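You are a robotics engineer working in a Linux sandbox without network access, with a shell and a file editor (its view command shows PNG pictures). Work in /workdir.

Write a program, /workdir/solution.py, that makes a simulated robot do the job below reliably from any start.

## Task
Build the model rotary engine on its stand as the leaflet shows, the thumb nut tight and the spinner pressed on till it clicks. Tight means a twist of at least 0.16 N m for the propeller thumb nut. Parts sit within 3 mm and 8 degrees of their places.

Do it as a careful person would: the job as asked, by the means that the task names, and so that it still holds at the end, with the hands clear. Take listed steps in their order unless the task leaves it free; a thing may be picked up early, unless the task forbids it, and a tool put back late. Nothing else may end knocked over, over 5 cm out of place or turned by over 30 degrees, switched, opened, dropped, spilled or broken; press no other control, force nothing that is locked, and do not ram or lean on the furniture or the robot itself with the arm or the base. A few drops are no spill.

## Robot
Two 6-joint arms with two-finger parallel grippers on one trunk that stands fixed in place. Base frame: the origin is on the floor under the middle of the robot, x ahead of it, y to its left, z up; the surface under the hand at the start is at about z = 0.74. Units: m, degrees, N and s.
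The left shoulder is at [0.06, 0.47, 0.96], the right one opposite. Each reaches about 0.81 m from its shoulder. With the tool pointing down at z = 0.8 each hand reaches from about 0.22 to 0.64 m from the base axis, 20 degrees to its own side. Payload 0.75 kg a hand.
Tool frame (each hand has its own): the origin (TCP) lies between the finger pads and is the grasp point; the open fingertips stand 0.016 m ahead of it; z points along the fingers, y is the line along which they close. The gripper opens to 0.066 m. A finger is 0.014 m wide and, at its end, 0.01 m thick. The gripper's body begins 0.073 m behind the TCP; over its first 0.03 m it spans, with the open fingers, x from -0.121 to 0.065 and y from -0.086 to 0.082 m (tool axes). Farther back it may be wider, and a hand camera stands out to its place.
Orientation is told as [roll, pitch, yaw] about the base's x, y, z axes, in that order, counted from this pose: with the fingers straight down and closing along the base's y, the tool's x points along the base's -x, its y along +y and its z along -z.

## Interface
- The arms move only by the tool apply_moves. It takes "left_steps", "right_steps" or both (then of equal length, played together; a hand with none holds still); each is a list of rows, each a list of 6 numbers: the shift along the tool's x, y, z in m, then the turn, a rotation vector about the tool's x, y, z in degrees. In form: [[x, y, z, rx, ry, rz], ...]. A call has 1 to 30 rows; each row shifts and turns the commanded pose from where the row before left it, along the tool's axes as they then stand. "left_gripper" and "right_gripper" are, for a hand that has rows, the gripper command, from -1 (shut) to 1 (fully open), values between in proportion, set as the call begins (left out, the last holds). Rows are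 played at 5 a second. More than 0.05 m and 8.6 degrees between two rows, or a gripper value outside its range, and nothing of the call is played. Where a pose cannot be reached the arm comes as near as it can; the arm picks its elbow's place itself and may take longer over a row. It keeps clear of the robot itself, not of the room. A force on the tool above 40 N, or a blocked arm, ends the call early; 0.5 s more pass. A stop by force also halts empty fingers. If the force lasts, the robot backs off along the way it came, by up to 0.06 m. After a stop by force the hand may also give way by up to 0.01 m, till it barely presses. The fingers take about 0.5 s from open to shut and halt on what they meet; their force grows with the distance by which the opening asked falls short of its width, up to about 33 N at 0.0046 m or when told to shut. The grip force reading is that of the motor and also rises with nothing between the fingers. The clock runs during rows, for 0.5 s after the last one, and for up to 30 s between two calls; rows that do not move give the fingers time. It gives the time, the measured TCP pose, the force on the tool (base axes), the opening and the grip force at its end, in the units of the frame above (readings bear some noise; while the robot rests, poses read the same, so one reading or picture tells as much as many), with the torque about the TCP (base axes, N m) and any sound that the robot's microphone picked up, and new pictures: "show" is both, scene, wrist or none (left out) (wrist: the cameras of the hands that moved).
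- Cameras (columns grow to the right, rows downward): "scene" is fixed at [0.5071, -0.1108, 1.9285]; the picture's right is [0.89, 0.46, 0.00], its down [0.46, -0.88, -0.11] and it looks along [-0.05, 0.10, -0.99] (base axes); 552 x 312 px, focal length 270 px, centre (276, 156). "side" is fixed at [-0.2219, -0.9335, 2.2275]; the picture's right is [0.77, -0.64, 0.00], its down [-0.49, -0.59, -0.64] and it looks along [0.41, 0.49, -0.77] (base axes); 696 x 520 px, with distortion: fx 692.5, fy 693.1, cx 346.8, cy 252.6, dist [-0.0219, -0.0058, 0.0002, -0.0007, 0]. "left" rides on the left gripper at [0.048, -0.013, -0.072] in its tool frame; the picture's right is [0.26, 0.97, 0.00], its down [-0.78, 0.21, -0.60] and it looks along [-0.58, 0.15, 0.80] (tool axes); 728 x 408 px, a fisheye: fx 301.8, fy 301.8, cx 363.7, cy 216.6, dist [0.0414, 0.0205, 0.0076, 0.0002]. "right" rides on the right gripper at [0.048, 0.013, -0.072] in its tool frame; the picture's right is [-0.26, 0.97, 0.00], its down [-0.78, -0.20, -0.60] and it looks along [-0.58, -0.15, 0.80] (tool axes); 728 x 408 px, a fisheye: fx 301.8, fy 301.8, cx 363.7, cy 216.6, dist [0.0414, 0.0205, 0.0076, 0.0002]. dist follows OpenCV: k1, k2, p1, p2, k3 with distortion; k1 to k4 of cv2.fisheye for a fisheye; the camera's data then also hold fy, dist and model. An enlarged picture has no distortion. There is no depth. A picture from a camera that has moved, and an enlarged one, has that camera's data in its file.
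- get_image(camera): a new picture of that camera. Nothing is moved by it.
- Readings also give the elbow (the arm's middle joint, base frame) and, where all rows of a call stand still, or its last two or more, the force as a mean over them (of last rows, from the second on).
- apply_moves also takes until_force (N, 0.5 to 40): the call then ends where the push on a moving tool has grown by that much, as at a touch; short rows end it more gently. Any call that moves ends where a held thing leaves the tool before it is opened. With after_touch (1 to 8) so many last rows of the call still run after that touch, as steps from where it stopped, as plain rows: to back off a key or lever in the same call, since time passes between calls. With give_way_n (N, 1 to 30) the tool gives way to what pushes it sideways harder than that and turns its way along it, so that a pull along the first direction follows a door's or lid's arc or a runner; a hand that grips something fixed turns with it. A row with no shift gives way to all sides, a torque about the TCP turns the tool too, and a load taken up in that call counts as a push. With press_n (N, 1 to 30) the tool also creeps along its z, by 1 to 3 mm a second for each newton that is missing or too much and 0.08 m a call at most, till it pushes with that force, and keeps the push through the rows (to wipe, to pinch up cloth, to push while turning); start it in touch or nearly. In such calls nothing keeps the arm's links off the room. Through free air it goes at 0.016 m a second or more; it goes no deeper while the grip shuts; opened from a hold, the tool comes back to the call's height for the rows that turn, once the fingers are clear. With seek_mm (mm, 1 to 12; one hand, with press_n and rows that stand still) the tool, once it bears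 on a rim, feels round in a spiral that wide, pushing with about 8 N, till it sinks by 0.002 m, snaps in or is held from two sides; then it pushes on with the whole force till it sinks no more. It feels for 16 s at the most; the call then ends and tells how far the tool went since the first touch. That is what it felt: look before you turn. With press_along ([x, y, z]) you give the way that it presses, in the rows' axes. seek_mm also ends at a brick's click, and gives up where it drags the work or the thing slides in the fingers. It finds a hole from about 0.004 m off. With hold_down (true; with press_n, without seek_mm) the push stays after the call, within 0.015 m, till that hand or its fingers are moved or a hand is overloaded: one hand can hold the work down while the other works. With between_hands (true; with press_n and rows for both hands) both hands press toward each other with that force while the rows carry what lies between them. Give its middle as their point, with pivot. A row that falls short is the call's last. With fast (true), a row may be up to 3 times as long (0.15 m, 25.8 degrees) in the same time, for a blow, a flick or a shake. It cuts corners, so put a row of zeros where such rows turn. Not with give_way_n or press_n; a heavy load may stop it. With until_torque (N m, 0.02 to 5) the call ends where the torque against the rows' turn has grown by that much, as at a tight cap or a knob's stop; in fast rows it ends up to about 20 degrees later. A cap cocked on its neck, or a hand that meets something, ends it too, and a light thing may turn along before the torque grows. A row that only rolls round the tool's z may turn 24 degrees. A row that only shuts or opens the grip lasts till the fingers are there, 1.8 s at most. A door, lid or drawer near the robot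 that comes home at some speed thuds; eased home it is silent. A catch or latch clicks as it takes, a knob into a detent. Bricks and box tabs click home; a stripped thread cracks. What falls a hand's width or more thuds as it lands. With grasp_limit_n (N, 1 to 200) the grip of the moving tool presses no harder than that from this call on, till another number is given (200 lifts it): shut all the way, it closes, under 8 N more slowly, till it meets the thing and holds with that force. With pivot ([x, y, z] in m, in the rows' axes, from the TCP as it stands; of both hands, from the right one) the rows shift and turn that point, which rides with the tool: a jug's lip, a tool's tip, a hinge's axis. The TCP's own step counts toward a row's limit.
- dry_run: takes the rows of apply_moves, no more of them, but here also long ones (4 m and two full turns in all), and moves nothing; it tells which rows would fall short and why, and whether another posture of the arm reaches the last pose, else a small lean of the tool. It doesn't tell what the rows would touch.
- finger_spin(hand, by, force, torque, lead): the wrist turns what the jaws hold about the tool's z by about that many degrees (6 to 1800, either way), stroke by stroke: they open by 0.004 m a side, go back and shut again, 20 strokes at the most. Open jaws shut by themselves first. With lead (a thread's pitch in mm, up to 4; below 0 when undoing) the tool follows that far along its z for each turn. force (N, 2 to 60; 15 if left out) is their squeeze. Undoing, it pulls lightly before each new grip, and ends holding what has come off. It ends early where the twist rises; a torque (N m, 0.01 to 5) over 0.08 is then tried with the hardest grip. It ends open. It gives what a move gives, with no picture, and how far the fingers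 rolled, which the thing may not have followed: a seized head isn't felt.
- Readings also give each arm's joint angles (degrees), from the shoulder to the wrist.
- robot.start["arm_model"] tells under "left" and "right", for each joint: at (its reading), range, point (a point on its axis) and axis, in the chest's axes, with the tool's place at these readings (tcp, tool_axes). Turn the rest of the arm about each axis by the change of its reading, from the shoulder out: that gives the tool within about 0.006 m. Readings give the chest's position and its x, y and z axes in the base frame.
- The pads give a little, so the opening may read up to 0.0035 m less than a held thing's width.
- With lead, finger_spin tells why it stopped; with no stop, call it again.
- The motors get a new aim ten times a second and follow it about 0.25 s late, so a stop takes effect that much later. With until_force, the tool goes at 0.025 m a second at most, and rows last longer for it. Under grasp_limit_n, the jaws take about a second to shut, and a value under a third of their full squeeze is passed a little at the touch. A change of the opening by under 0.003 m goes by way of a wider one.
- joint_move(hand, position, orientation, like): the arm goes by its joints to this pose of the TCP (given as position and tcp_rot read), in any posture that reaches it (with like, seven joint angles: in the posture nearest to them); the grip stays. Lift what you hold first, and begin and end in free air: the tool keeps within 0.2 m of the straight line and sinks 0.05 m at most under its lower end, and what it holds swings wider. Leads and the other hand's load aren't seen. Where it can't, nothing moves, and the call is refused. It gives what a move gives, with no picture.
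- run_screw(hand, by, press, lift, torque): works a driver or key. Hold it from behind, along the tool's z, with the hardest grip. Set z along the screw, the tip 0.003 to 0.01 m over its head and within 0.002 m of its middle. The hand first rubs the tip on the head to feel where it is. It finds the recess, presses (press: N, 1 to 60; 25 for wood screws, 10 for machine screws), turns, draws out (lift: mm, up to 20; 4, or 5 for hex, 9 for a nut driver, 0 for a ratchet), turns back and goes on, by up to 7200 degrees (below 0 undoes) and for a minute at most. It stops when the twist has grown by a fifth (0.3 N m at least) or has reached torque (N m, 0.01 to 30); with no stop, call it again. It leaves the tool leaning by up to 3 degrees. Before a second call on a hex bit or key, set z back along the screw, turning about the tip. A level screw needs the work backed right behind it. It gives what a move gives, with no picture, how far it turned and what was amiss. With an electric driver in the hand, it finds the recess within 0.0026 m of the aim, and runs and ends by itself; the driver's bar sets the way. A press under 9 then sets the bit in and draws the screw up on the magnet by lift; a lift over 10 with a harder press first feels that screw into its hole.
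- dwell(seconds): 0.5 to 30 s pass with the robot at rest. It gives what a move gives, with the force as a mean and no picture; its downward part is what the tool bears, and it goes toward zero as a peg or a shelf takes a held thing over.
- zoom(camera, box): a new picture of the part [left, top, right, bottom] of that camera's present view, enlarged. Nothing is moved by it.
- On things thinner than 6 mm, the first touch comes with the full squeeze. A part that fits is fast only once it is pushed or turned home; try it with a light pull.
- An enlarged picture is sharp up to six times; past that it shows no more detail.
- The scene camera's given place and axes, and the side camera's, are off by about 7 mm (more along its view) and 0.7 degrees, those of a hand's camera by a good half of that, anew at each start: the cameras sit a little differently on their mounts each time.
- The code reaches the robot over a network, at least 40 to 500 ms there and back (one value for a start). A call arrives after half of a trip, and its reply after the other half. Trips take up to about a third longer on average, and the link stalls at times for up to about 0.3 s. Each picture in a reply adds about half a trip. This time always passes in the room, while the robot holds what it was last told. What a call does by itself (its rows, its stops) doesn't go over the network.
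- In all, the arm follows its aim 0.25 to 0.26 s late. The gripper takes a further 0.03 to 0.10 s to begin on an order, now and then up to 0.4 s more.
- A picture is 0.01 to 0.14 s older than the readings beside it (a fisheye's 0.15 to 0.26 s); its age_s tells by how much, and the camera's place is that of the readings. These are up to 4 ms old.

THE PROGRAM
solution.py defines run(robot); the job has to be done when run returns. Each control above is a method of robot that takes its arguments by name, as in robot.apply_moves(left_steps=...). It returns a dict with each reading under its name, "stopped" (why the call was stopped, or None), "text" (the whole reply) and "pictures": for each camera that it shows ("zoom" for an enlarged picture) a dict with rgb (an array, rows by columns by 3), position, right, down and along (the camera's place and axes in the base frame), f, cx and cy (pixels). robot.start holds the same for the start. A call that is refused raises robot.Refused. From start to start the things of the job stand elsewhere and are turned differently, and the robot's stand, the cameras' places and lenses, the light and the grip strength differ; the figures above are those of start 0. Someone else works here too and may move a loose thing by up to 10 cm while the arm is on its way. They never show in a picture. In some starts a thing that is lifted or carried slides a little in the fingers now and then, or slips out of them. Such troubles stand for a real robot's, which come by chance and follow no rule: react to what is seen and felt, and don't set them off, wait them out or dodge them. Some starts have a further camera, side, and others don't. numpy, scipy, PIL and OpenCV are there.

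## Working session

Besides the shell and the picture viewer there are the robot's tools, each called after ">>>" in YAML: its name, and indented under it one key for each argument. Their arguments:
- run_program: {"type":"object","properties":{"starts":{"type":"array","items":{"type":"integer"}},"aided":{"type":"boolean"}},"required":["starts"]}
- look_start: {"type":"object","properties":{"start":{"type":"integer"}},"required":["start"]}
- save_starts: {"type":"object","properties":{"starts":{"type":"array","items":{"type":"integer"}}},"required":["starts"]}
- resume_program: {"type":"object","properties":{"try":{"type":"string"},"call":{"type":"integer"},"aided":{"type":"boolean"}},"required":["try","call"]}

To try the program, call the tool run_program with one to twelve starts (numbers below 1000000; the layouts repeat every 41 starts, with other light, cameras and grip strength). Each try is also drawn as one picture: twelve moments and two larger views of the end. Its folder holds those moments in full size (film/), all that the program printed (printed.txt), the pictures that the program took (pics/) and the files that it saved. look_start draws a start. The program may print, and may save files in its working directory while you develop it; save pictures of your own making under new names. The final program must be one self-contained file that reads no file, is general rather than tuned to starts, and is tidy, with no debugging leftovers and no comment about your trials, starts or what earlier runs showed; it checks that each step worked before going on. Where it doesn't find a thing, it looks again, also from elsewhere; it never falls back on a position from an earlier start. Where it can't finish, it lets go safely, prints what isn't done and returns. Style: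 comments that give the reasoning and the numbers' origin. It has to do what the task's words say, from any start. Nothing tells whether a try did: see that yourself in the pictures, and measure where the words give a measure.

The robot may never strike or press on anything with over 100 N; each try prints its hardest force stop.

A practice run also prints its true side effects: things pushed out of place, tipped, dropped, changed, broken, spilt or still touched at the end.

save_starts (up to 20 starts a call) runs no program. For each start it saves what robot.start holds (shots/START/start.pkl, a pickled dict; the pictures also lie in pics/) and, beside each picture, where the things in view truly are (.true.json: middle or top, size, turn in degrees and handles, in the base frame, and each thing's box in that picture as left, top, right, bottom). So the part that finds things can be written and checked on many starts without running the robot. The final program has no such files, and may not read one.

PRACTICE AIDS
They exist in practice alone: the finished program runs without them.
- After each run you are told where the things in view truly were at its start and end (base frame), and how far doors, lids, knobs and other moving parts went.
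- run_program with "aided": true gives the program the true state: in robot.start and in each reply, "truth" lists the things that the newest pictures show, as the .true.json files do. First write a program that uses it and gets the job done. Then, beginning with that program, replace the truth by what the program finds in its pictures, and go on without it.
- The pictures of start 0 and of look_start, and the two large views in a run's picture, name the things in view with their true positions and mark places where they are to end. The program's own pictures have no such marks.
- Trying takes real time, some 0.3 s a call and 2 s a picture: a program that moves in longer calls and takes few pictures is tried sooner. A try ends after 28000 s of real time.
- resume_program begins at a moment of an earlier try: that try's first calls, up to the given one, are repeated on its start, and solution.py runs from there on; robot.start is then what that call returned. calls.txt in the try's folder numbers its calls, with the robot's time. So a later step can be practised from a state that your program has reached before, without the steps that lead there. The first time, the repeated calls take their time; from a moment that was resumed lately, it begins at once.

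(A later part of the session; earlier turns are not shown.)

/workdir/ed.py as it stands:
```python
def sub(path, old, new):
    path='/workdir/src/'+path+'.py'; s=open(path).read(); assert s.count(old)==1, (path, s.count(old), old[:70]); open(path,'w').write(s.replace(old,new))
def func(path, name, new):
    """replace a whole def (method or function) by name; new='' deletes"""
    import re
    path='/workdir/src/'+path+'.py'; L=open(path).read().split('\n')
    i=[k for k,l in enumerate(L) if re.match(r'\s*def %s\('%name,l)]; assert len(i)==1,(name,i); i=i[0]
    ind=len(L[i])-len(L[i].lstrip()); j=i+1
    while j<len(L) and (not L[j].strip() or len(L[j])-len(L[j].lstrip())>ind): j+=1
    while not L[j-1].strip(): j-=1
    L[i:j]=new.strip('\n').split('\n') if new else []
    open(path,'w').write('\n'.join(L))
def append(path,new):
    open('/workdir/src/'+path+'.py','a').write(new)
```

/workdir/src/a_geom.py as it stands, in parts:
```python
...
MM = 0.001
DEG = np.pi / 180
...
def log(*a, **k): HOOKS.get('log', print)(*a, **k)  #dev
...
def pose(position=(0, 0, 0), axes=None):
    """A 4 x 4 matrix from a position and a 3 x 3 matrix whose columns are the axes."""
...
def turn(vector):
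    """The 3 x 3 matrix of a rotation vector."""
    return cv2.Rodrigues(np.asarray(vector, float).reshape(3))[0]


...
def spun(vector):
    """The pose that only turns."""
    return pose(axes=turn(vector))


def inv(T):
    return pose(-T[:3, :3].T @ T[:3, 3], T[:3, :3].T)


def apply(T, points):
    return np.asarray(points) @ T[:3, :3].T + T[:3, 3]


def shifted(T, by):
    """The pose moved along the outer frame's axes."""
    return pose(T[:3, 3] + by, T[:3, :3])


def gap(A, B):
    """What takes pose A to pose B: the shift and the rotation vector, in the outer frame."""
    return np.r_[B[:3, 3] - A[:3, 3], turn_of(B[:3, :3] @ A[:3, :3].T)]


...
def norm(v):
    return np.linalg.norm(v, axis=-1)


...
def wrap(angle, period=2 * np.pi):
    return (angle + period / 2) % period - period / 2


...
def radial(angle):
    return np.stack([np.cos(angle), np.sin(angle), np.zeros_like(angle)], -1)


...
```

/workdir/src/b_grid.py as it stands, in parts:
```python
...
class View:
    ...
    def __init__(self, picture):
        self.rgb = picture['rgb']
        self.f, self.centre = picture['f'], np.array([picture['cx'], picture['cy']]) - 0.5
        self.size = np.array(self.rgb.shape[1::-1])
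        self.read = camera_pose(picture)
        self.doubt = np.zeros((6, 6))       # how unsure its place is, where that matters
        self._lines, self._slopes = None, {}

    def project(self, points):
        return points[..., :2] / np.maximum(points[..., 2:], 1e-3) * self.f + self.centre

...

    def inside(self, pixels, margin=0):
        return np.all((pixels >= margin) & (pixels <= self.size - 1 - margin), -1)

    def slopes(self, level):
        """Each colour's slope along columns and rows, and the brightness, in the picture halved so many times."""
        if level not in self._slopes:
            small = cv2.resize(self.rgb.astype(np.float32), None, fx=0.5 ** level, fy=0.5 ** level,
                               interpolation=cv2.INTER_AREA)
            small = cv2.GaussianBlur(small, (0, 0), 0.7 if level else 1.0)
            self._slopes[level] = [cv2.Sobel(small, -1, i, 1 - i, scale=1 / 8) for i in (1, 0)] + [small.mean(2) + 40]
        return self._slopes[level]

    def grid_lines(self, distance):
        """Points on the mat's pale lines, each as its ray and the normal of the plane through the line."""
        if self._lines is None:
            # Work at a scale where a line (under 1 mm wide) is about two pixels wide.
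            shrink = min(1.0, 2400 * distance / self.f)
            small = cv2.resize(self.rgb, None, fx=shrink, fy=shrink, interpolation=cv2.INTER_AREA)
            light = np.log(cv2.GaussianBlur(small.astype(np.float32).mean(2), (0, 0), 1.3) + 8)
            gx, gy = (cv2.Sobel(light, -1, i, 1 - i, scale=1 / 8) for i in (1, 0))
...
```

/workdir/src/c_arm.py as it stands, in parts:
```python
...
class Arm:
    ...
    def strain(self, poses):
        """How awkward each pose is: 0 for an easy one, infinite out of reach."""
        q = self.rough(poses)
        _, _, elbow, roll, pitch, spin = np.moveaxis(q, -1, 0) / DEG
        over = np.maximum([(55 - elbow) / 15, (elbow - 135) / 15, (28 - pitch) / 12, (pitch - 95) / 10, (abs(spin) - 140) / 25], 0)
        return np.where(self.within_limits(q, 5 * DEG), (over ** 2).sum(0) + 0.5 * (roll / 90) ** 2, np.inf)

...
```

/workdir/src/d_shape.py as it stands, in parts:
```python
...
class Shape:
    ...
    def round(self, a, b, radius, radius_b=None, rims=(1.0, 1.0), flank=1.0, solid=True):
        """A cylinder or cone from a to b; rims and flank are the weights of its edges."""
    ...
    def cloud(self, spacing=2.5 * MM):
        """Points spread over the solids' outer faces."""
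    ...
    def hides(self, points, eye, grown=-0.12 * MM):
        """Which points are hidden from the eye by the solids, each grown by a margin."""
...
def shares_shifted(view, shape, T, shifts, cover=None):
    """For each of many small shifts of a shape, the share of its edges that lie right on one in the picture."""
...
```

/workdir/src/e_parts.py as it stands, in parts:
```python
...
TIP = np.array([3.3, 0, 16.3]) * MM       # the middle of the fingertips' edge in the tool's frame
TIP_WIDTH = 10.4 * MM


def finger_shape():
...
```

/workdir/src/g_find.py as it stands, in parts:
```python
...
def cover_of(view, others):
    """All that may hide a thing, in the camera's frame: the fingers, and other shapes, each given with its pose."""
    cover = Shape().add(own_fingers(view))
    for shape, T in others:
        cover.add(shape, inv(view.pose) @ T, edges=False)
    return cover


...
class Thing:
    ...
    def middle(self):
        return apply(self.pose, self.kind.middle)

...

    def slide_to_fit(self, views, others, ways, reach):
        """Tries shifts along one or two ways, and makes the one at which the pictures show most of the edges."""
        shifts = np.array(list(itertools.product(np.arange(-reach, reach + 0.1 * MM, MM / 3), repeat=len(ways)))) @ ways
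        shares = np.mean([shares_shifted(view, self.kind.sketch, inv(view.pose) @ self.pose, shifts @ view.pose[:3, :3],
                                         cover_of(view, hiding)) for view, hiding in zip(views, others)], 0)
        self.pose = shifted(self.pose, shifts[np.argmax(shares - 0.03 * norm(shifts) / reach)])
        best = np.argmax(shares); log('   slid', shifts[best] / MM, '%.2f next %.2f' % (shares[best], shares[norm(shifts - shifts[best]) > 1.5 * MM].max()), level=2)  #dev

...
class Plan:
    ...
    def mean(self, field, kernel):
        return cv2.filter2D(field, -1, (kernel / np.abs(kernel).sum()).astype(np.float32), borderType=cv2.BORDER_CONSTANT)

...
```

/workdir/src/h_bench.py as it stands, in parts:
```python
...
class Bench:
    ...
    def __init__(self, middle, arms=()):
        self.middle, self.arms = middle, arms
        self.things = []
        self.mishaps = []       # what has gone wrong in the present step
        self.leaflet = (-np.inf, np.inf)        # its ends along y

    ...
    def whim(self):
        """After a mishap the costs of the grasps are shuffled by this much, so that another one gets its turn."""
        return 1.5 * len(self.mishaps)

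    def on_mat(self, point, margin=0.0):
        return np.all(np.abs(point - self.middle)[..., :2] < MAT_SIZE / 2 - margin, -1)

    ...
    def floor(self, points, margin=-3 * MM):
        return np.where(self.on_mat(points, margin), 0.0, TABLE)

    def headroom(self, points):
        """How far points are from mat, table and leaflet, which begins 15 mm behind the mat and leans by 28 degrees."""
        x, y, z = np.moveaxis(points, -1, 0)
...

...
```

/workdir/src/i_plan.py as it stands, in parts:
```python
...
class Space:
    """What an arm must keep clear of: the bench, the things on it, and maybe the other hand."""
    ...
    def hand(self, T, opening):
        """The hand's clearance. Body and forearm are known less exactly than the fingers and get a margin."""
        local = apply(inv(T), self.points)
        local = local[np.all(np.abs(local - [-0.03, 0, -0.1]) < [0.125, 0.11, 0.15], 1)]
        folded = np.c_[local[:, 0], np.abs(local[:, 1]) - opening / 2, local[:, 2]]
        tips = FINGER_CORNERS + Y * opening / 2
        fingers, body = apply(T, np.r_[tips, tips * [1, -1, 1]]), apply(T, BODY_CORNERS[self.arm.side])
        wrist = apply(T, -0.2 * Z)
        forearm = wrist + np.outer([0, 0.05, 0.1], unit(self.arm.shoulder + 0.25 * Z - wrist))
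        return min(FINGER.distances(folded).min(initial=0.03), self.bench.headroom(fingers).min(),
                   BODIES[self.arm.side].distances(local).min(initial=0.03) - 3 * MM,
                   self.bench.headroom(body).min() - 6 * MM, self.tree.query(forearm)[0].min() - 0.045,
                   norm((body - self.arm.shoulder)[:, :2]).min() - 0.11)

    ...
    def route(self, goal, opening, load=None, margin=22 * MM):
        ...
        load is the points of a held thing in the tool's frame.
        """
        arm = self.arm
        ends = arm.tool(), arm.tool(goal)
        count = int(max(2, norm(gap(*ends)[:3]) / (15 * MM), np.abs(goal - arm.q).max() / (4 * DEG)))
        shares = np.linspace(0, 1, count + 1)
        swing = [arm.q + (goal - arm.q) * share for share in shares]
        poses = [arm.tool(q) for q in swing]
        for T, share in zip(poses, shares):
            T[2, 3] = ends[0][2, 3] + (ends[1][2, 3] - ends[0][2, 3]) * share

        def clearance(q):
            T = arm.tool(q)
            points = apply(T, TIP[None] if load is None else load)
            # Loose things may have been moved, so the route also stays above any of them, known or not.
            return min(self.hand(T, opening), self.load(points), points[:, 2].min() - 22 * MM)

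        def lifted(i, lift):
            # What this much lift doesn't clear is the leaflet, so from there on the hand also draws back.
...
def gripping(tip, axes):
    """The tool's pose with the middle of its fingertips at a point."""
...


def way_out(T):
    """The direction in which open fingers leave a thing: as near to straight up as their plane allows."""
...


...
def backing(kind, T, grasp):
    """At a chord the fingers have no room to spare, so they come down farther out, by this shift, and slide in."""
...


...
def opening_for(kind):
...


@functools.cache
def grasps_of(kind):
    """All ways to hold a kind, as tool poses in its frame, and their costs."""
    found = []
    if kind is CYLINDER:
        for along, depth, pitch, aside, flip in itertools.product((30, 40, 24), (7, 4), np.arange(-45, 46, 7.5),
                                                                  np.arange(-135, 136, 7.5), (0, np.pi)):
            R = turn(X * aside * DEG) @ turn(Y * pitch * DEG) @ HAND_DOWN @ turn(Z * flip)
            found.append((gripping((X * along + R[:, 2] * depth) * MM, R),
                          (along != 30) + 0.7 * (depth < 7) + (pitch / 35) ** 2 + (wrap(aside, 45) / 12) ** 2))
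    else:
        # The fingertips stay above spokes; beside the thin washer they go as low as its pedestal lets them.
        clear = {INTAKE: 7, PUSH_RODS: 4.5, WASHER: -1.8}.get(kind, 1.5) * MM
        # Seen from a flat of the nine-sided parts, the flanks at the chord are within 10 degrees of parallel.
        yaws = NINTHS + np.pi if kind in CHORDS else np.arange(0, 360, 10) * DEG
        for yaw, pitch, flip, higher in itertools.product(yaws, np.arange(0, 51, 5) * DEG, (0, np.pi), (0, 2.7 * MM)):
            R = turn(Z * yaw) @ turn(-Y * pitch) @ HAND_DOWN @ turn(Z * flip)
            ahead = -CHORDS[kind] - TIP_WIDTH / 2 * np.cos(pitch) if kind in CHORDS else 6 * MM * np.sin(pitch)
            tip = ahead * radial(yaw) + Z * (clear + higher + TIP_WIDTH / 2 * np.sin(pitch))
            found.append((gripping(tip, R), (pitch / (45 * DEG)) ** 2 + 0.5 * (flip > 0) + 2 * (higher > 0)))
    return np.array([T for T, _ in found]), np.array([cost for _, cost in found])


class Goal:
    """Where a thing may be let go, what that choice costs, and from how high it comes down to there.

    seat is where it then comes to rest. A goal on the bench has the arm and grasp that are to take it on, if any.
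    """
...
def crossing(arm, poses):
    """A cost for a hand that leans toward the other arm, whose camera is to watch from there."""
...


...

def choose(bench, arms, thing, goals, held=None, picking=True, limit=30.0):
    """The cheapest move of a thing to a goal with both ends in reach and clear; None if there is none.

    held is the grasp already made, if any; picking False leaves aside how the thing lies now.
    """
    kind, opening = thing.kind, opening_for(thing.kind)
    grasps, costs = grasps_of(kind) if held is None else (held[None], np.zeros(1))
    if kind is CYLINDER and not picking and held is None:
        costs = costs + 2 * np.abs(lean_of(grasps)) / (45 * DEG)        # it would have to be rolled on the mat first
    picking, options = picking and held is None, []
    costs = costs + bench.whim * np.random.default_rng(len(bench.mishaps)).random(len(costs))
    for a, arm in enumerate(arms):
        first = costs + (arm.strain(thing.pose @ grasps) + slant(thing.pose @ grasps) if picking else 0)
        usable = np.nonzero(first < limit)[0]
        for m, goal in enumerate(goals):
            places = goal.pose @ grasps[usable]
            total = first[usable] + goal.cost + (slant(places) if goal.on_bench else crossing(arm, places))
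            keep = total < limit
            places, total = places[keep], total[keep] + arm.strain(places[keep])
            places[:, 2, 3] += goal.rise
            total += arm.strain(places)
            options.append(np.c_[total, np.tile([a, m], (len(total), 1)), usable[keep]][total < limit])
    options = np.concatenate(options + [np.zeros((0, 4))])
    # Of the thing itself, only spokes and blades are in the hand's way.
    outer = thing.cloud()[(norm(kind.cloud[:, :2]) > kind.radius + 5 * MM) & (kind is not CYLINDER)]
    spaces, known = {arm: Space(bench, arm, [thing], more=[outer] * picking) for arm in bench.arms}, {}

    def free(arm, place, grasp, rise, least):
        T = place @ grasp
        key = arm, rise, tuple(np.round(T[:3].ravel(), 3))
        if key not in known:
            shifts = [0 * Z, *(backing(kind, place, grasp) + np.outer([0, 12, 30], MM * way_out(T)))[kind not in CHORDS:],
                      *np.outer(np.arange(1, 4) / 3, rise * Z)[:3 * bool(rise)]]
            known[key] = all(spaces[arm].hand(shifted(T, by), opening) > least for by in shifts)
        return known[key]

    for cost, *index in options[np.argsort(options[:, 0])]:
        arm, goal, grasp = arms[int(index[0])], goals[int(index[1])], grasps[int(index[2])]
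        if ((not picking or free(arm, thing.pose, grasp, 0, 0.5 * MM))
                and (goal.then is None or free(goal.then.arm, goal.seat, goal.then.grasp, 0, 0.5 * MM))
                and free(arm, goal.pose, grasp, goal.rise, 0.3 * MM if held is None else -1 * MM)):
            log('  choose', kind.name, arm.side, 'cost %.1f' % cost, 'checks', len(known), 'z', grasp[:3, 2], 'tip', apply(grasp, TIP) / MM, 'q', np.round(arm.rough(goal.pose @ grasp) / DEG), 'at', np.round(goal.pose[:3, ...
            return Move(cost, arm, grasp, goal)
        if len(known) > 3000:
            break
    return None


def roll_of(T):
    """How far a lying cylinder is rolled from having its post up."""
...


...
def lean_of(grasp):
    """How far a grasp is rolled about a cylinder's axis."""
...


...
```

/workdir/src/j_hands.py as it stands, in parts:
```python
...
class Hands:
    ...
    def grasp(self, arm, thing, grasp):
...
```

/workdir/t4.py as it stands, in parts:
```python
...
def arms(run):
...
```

```bash
cd /workdir; cp -r src /workdir/src_026; python3 - <<'E'
from ed import *
# ---- views that leave out a shape
sub('b_grid',"""        self._lines, self._slopes = None, {}
""","""        self.blind = None                   # pixels that are not to be looked at
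        self._lines, self._slopes = None, {}
""")
func('b_grid','inside','''
    def inside(self, pixels, margin=0):
        within = np.all((pixels >= margin) & (pixels <= self.size - 1 - margin), -1)
        if self.blind is not None:
            column, row = np.moveaxis(np.clip(pixels, 0, self.size - 1).astype(int), -1, 0)
            within &= ~self.blind[row, column]
        return within

    def without(self, shape, T):
        """A copy that is blind to a shape and to a millimetre round it, so that its edges can't pass for another's."""
        T, mask = inv(self.pose) @ T, np.zeros(self.rgb.shape[:2], np.uint8)
        for *_, corners in shape.solids:
            pixels = np.clip(self.project(apply(T, corners)), -9000, 9000).astype(np.int32)
            cv2.fillConvexPoly(mask, cv2.convexHull(pixels), 1)
        other = copy.copy(self)
        other.blind = cv2.distanceTransform(1 - mask, cv2.DIST_L2, 3) < 2 + 0.8 * MM * self.f / norm(T[:3, 3])
        other._slopes = {}
        return other
''')
sub('b_grid',"""            self._slopes[level] = [cv2.Sobel(small, -1, i, 1 - i, scale=1 / 8) for i in (1, 0)] + [small.mean(2) + 40]
""","""            self._slopes[level] = [cv2.Sobel(small, -1, i, 1 - i, scale=1 / 8) for i in (1, 0)] + [small.mean(2) + 40]
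            if self.blind is not None:
                for slope in self._slopes[level][:2]:
                    slope[cv2.resize(self.blind.astype(np.uint8), small.shape[1::-1], interpolation=cv2.INTER_NEAREST) > 0] = 0
""")
func('g_find','slide_to_fit','''
    def slide_to_fit(self, views, others, ways, reach, pull=0.03):
        """Tries shifts along one or two ways, and makes the one at which the pictures show most of the edges.

        A shift by the whole reach must gain the share pull.
        """
        steps = np.arange(-reach, reach + 0.1 * MM, MM / 3)
        shifts = np.array(list(itertools.product(steps, repeat=len(ways)))) @ ways
        shares = np.mean([shares_shifted(view, self.kind.sketch, inv(view.pose) @ self.pose, shifts @ view.pose[:3, :3],
                                         cover_of(view, hiding)) for view, hiding in zip(views, others)], 0)
        self.pose = shifted(self.pose, shifts[np.argmax(shares - pull * (norm(shifts) / reach) ** 2)])
        best = np.argmax(shares); log('   slid', shifts[best] / MM, '%.2f next %.2f' % (shares[best], shares[norm(shifts - shifts[best]) > 1.5 * MM].max()), level=2)  #dev
''')
# ---- bench
sub('h_bench',"        self.mishaps = []       # what has gone wrong in the present step\n","        self.setbacks = 0       # how often the present step has gone wrong\n")
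sub('h_bench',"""        \"\"\"After a mishap the costs of the grasps are shuffled by this much, so that another one gets its turn.\"\"\"
        return 1.5 * len(self.mishaps)""","""        \"\"\"After a setback the costs of the grasps are shuffled by this much, so that another one gets its turn.\"\"\"
        return 1.0 * self.setbacks""")
# ---- planning
sub('i_plan',"""        for T, share in zip(poses, shares):
            T[2, 3] = ends[0][2, 3] + (ends[1][2, 3] - ends[0][2, 3]) * share
""","""        heights, way = np.array([T[2, 3] for T in ends]), norm(gap(*ends)[:2])
        for T, share in zip(poses, shares):
            T[2, 3] = heights @ [1 - share, share]
            if load is not None:        # a part is carried low, so that it doesn't fall far if it slips
                T[2, 3] = min(T[2, 3], max(heights.min(), *(heights - 1.2 * way * np.array([share, 1 - share]))))
""")
func('i_plan','grasps_of','''
def grasps_of(kind):
    """All ways to hold a kind, as tool poses in its frame: before the fingers shut, and after. And their costs."""
    found = []
    if kind is CYLINDER:
        for along, depth, pitch, aside, flip in itertools.product((30, 40, 24), (5.5, 3), np.arange(-45, 46, 7.5),
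                                                                  np.arange(-135, 136, 7.5), (0, np.pi)):
            R = turn(X * aside * DEG) @ turn(Y * pitch * DEG) @ HAND_DOWN @ turn(Z * flip)
            T, off = gripping((X * along + R[:, 2] * depth) * MM, R), wrap(aside, 45)
            if abs(off) < 20:       # the barrel has eight sides, and rolls till the pads lie on two of them
                found.append((T, spun(-X * off * DEG) @ T, (along != 30) + (depth < 5) + (pitch / 35) ** 2 + (off / 8) ** 2))
    else:
        # The fingertips stay above spokes; beside the thin washer they go as low as its pedestal lets them.
        clear = {INTAKE: 7, PUSH_RODS: 4.5, WASHER: -1.8}.get(kind, 1.5) * MM
        # Seen from a flat of the nine-sided parts, the flanks at the chord are within 10 degrees of parallel.
        yaws = NINTHS + np.pi if kind in CHORDS else np.arange(0, 360, 10) * DEG
        below = -np.arange(6, 36, 3)[:, None] * MM * Z
        for yaw, pitch, flip, higher in itertools.product(yaws, np.arange(0, 51, 5) * DEG, (0, np.pi), (0, 2.7 * MM)):
            R = turn(Z * yaw) @ turn(-Y * pitch) @ HAND_DOWN @ turn(Z * flip)
            ahead = -CHORDS[kind] - TIP_WIDTH / 2 * np.cos(pitch) if kind in CHORDS else 6 * MM * np.sin(pitch)
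            T = gripping(ahead * radial(yaw) + Z * (clear + higher + TIP_WIDTH / 2 * np.sin(pitch)), R)
            # The hand's own camera should see the shaft past a pipe or a blade.
            hidden = kind.sketch.hides(below, apply(T, EYE), 3 * MM).mean() if kind in (INTAKE, PROPELLER) else 0
            found.append((T, T, (pitch / (45 * DEG)) ** 2 + 0.5 * (flip > 0) + 2 * (higher > 0) + hidden))
    return tuple(map(np.array, zip(*found)))
''')
sub('e_parts',"TIP_WIDTH = 10.4 * MM\n","TIP_WIDTH = 10.4 * MM\nEYE = np.array([48, 0, -72]) * MM         # where a hand's camera rides, but for 13 mm to one side\n")
func('i_plan','slant','''
def slant(poses, most=0.45):
    """A cost for fingers that close on a slant above the bench, where the lower one has no room."""
    sine = np.abs(poses[..., 2, 1])
    return np.where((sine < most) & (poses[..., 2, 2] < -0.4), (sine / 0.35) ** 2, np.inf)


def fingertips(T, opening):
    tips = FINGER_CORNERS + Y * opening / 2
    return apply(T, np.r_[tips, tips * [1, -1, 1]])
''')
sub('i_plan',"""        tips = FINGER_CORNERS + Y * opening / 2
        fingers, body = apply(T, np.r_[tips, tips * [1, -1, 1]]), apply(T, BODY_CORNERS[self.arm.side])
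""","""        fingers, body = fingertips(T, opening), apply(T, BODY_CORNERS[self.arm.side])
""")
func('i_plan','choose','''
def choose(bench, arms, thing, goals, held=None, picking=True, limit=30.0):
    """The cheapest move of a thing to a goal with both ends in reach and clear; None if there is none.

    held is the grasp already made, if any; picking False leaves aside how the thing lies now.
    """
    kind, opening = thing.kind, opening_for(thing.kind)
    open_grasps, grasps, costs = grasps_of(kind) if held is None else (held[None], held[None], np.zeros(1))
    if kind is CYLINDER and not picking and held is None:
        costs = costs + 2 * np.abs(lean_of(grasps)) / (45 * DEG)        # it would have to be rolled on the mat first
    picking, options = picking and held is None, []
    costs = costs + bench.whim * np.random.default_rng(bench.setbacks).random(len(costs))
    for a, arm in enumerate(arms):
        first = costs + (arm.strain(thing.pose @ open_grasps) + slant(thing.pose @ open_grasps) if picking else 0)
        usable = np.nonzero(first < limit)[0]
        for m, goal in enumerate(goals):
            places = goal.pose @ grasps[usable]
            total = first[usable] + goal.cost + (slant(places, 0.76) if goal.on_bench else crossing(arm, places))
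            keep = total < limit
            places, total = places[keep], total[keep] + arm.strain(places[keep])
            places[:, 2, 3] += goal.rise
            total += arm.strain(places)
            options.append(np.c_[total, np.tile([a, m], (len(total), 1)), usable[keep]][total < limit])
    options = np.concatenate(options + [np.zeros((0, 4))])
    # Of the thing itself, only spokes and blades are in the hand's way.
    outer = thing.cloud()[(norm(kind.cloud[:, :2]) > kind.radius + 5 * MM) & (kind is not CYLINDER)]
    spaces, known = {arm: Space(bench, arm, [thing], more=[outer] * picking) for arm in bench.arms}, {}

    def room(arm, place, grasp, rise=0):
        """The hand's least clearance on its way to a grasp, as far as that matters."""
        T = place @ grasp
        key = arm, rise, tuple(np.round(T[:3].ravel(), 3))
        if key not in known:
            known[key] = np.inf
            for by in (0 * Z, *(backing(kind, place, grasp) + np.outer([0, 12, 30], MM * way_out(T)))[kind not in CHORDS:],
                       *np.outer(np.arange(1, 4) / 3, rise * Z)[:3 * bool(rise)]):
                if known[key] > -2 * MM:
                    known[key] = min(known[key], spaces[arm].hand(shifted(T, by), opening))
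        return known[key]

    best = None
    for cost, *index in options[np.argsort(options[:, 0])]:
        if best and cost >= best.cost or len(known) > 3000:
            break
        arm, goal, number = arms[int(index[0])], copy.copy(goals[int(index[1])]), int(index[2])
        if (picking and room(arm, thing.pose, open_grasps[number]) < 0.5 * MM
                or goal.then and room(goal.then.arm, goal.seat, goal.then.grasp) < 0.5 * MM):
            continue
        if goal.on_bench:       # a slanting hand lets go a few millimetres up, for its lower finger's sake
            lowest = fingertips(goal.pose @ grasps[number], opening)[:, 2].min()
            goal.pose = shifted(goal.pose, Z * max(1.2 * MM - lowest, 0))
        left = room(arm, goal.pose, grasps[number], goal.rise)
        if left > (0.3 * MM if held is None else -1.5 * MM):
            # The grasp will turn out a little otherwise than planned, so a close fit at the model costs more.
            cost += 0 if goal.on_bench else 1.5 * max(2.5 - left / MM, 0)
            if best is None or cost < best.cost:
                best = Move(cost, arm, open_grasps[number], goal)
    if best: log('  choose', kind.name, best.arm.side, 'cost %.1f' % best.cost, 'lean %.0f' % (lean_of(best.grasp) / DEG) * (kind is CYLINDER), 'z', best.grasp[:3, 2], 'tip', np.round(apply(best.grasp, TIP) / MM), 'at', np.round(best.goal.pose[:3, 3] / MM), 'roll %.0f' % (roll_of(best.goal.pose) / DEG), len(known), level=1 + (not picking and held is None or limit == 8))  #dev
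    return best
''')
func('i_plan','spots','''
def spots(bench, thing, wanted=(), count=200):
    """Goals on free parts of the mat, the cheaper the nearer they bring a thing to one of the moves wanted."""
    kind = thing.kind
    others = cKDTree(np.concatenate([other.cloud()[:, :2] for other in bench.things if other is not thing]))
    x, y = np.meshgrid(*[np.arange(0.025 - size, size - 0.02, 0.02) for size in MAT_SIZE / 2])
    places = bench.middle + np.c_[x.ravel(), y.ravel(), 0 * x.ravel()]
    # Spokes and blades may overhang the mat, but not the hub.
    hub = 28 * MM if kind is CYLINDER else kind.radius
    places = places[(others.query(places[:, :2])[0] > min(kind.radius, 20 * MM) + 15 * MM) & bench.on_mat(places, hub + 4 * MM)]
    outline = kind.cloud[np.unique(np.floor(kind.cloud[:, :2] / (6 * MM)), axis=0, return_index=True)[1]] - kind.middle
    poses, costs = [], []
    # A cylinder rests on any flat of its eight-sided barrel.
    for roll in np.arange(-90, 91, 45) * DEG if kind is CYLINDER else [0]:
        for yaw in np.arange(0, 360, 30 if kind.fold < 2 else 15) * DEG:
            R = turn(Z * yaw) @ turn(X * roll)
            points = places[:, None] + outline @ R.T + Z * (kind.height if kind is CYLINDER else kind.height / 2)
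            room = others.query(points[..., :2], distance_upper_bound=0.04)[0].min(1).clip(0, 0.04)
            free = (room > 8 * MM) & (bench.headroom(points + 10 * MM * (X + Z)).min(1) > 0)
            for place, gap_left in zip(places[free], room[free]):
                poses.append(pose(place - R @ kind.middle + Z * (kind.height if kind is CYLINDER else kind.height / 2), R))
                costs.append(2 * (1 - gap_left / 0.04) ** 2 + 2 * norm(place - thing.middle))
    if not poses:
        return []
    poses, costs = np.array(poses), np.array(costs)
    direct = np.array([move.arm.strain(poses @ move.grasp) + slant(poses @ move.grasp) for move in wanted] or [0 * costs])
    onward = direct + np.array([[move.cost] for move in wanted] or 0)
    if wanted and kind is CYLINDER:
        # Where one step is not enough, each 45 degrees of roll needs another, and so does the other hand's side.
        onward = np.minimum(onward, [move.cost + 10 + 8 * np.abs(roll_of(poses) + lean_of(move.grasp)) / (45 * DEG)
                                     + 10 * np.maximum(norm((poses[:, :3, 3] - move.arm.shoulder)[:, :2]) - 0.5, 0) for move in wanted])
    costs = costs + onward.min(0)
    # Each roll and each stretch of the mat keeps its share, since the cheapest may be out of the first arm's reach.
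    groups = np.round(roll_of(poses) / (45 * DEG)) * 100 + np.floor((poses[:, 1, 3] - bench.middle[1]) / 0.11)
    rank = np.zeros(len(poses))
    for group in np.unique(groups):
        members = np.nonzero(groups == group)[0]
        rank[members[np.argsort(costs[members])]] = np.arange(len(members))
    goals = []
    for i in np.argsort(costs + 1.5 * rank)[:count]:
        next_move = np.argmin(onward[:, i])
        then = wanted[next_move] if wanted and direct[next_move, i] < 10 else None
        goals.append(Goal(shifted(poses[i], 0.5 * MM * Z), costs[i], 25 * MM, poses[i], True, then))
    return goals
''')
E
grep -n "grasps_of\|mishaps" src/*.py; sed -n 1,14p src/a_geom.py; cat dev2.py
```

```text
src/i_plan.py:113:def grasps_of(kind):
src/i_plan.py:176:    open_grasps, grasps, costs = grasps_of(kind) if held is None else (held[None], held[None], np.zeros(1))
src/k_build.py:118:        self.bench.mishaps = []
src/k_build.py:121:                if self.bench.mishaps:
src/k_build.py:126:                self.bench.mishaps.append(trouble)
src/k_build.py:127:                if len(self.bench.mishaps) > 3:
import collections
import copy
import functools
import itertools

import cv2
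import numpy as np
from scipy.spatial import ConvexHull, cKDTree
from scipy.spatial.transform import Rotation

MM = 0.001
DEG = np.pi / 180
X, Y, Z = np.eye(3)
HOOKS = {}  #dev
import sys,os,pickle; sys.path.insert(0,'/workdir/src')
from d_shape import *
np.set_printoptions(precision=2,suppress=True,linewidth=200)
def down(p,yaw=0,pitch=0,roll=0): return pose(p,turn(Z*yaw*DEG)@turn(-Y*pitch*DEG)@turn(X*roll*DEG)@HAND_DOWN)
LOG=[]
def keep(v,tag,**k):
    f='im%03d.jpg'%len(LOG); cv2.imwrite(f,v.rgb[...,::-1],[1,98,cv2.IMWRITE_JPEG_SAMPLING_FACTOR,cv2.IMWRITE_JPEG_SAMPLING_FACTOR_444])
    d={a:b for a,b in v.__dict__.items() if a!='rgb' and not a.startswith('_')}; d.update(k,tag=tag,file=os.path.abspath(f)); LOG.append(d); pickle.dump(LOG,open('views.pkl','wb'))
def views(run):
    out=[]
    for d in pickle.load(open(run+'/views.pkl','rb')):
        v=View.__new__(View); v.__dict__.update(d); v._lines=None; v._slopes={}; v.doubt=np.zeros((6,6)); v.rgb=cv2.imread(d['file'])[...,::-1].copy(); out.append(v)
    return out
def ball(p,r): return np.array(p)+r*np.r_[np.eye(3),-np.eye(3)]
def go(a,T,**k):
    path=a.line(T)
    if path is None: P('unreachable',T[:3,3]); return None
    a.follow(path,**k)
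    if a.stopped: P('STOP',a.stopped)
    return True
def travel(a,T,z=0.22,**k):
    H=a.tool()
    if H[2,3]<z-0.02: go(a,shifted(H,Z*(z-H[2,3])))
    if T[2,3]<z-0.02: go(a,shifted(T,Z*(z-T[2,3])))
    return go(a,T,**k)
_out=[]
def P(*a):
    if not _out: _out.append(open('log.txt','w'))
    print(*a,file=_out[0],flush=True)
U=np.r_[[MM]*3,[DEG]*3]

import json
def view_png(f):
    p=json.load(open(f[:-4]+'.json')); p['rgb']=cv2.imread(f)[...,::-1].copy(); return View(p)
def ortho(v,C,T,ur,vr,res=0.1):
    """resample plane z=0 of pose T (world) over ranges in mm, with ruler"""
    u=np.arange(ur[0],ur[1],res); w=np.arange(vr[1],vr[0],-res); G=np.stack(np.meshgrid(u,w),-1)
    P=np.concatenate([G*MM,np.zeros(G.shape[:2]+(1,))],-1); px=v.project(apply(inv(C)@T,P)).astype(np.float32)
    o=cv2.remap(v.rgb,px,None,cv2.INTER_CUBIC)[...,::-1].copy(); st=5 if ur[1]-ur[0]<90 else 10
    for a in range(int(np.ceil(ur[0]/st)*st),int(ur[1]),st):
        x=int((a-ur[0])/res); cv2.putText(o,str(a),(x-6,o.shape[0]-4),0,0.35,(0,255,255),1)
        for b in range(int(np.ceil(vr[0]/st)*st),int(vr[1]),st):
            y=int((vr[1]-b)/res); cv2.drawMarker(o,(x,y),(255,0,255),0,3); cv2.putText(o,str(b),(1,y+4),0,0.35,(0,255,255),1)
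    return o
def on_plane(v,C,px,z=0):
    d=v.rays(px)@C[:3,:3].T; return C[:3,3]+d*((z-C[2,3])/d[...,2])[...,None]
def overlay(v,items,cover=None,im=None):
    im=v.rgb[...,::-1].copy() if im is None else im
    for k,(sh,T) in enumerate(items):
        e=seen_edges(v,sh,T,cover)
        if not len(e[0]): continue
        px,n=edge_pixels(v,T,*e[:2]); off,st=edges_near(v,px,n,4); ok=(st/(1+(off/2)**2)**2).max(1)>0.35
        for p,o in zip(px,ok): cv2.circle(im,tuple(np.int32(np.round(p*16))),20,[(255,255,0),(255,0,255),(0,255,255)][k%3] if o else (0,0,255),-1,cv2.LINE_AA,4)
    return im
```

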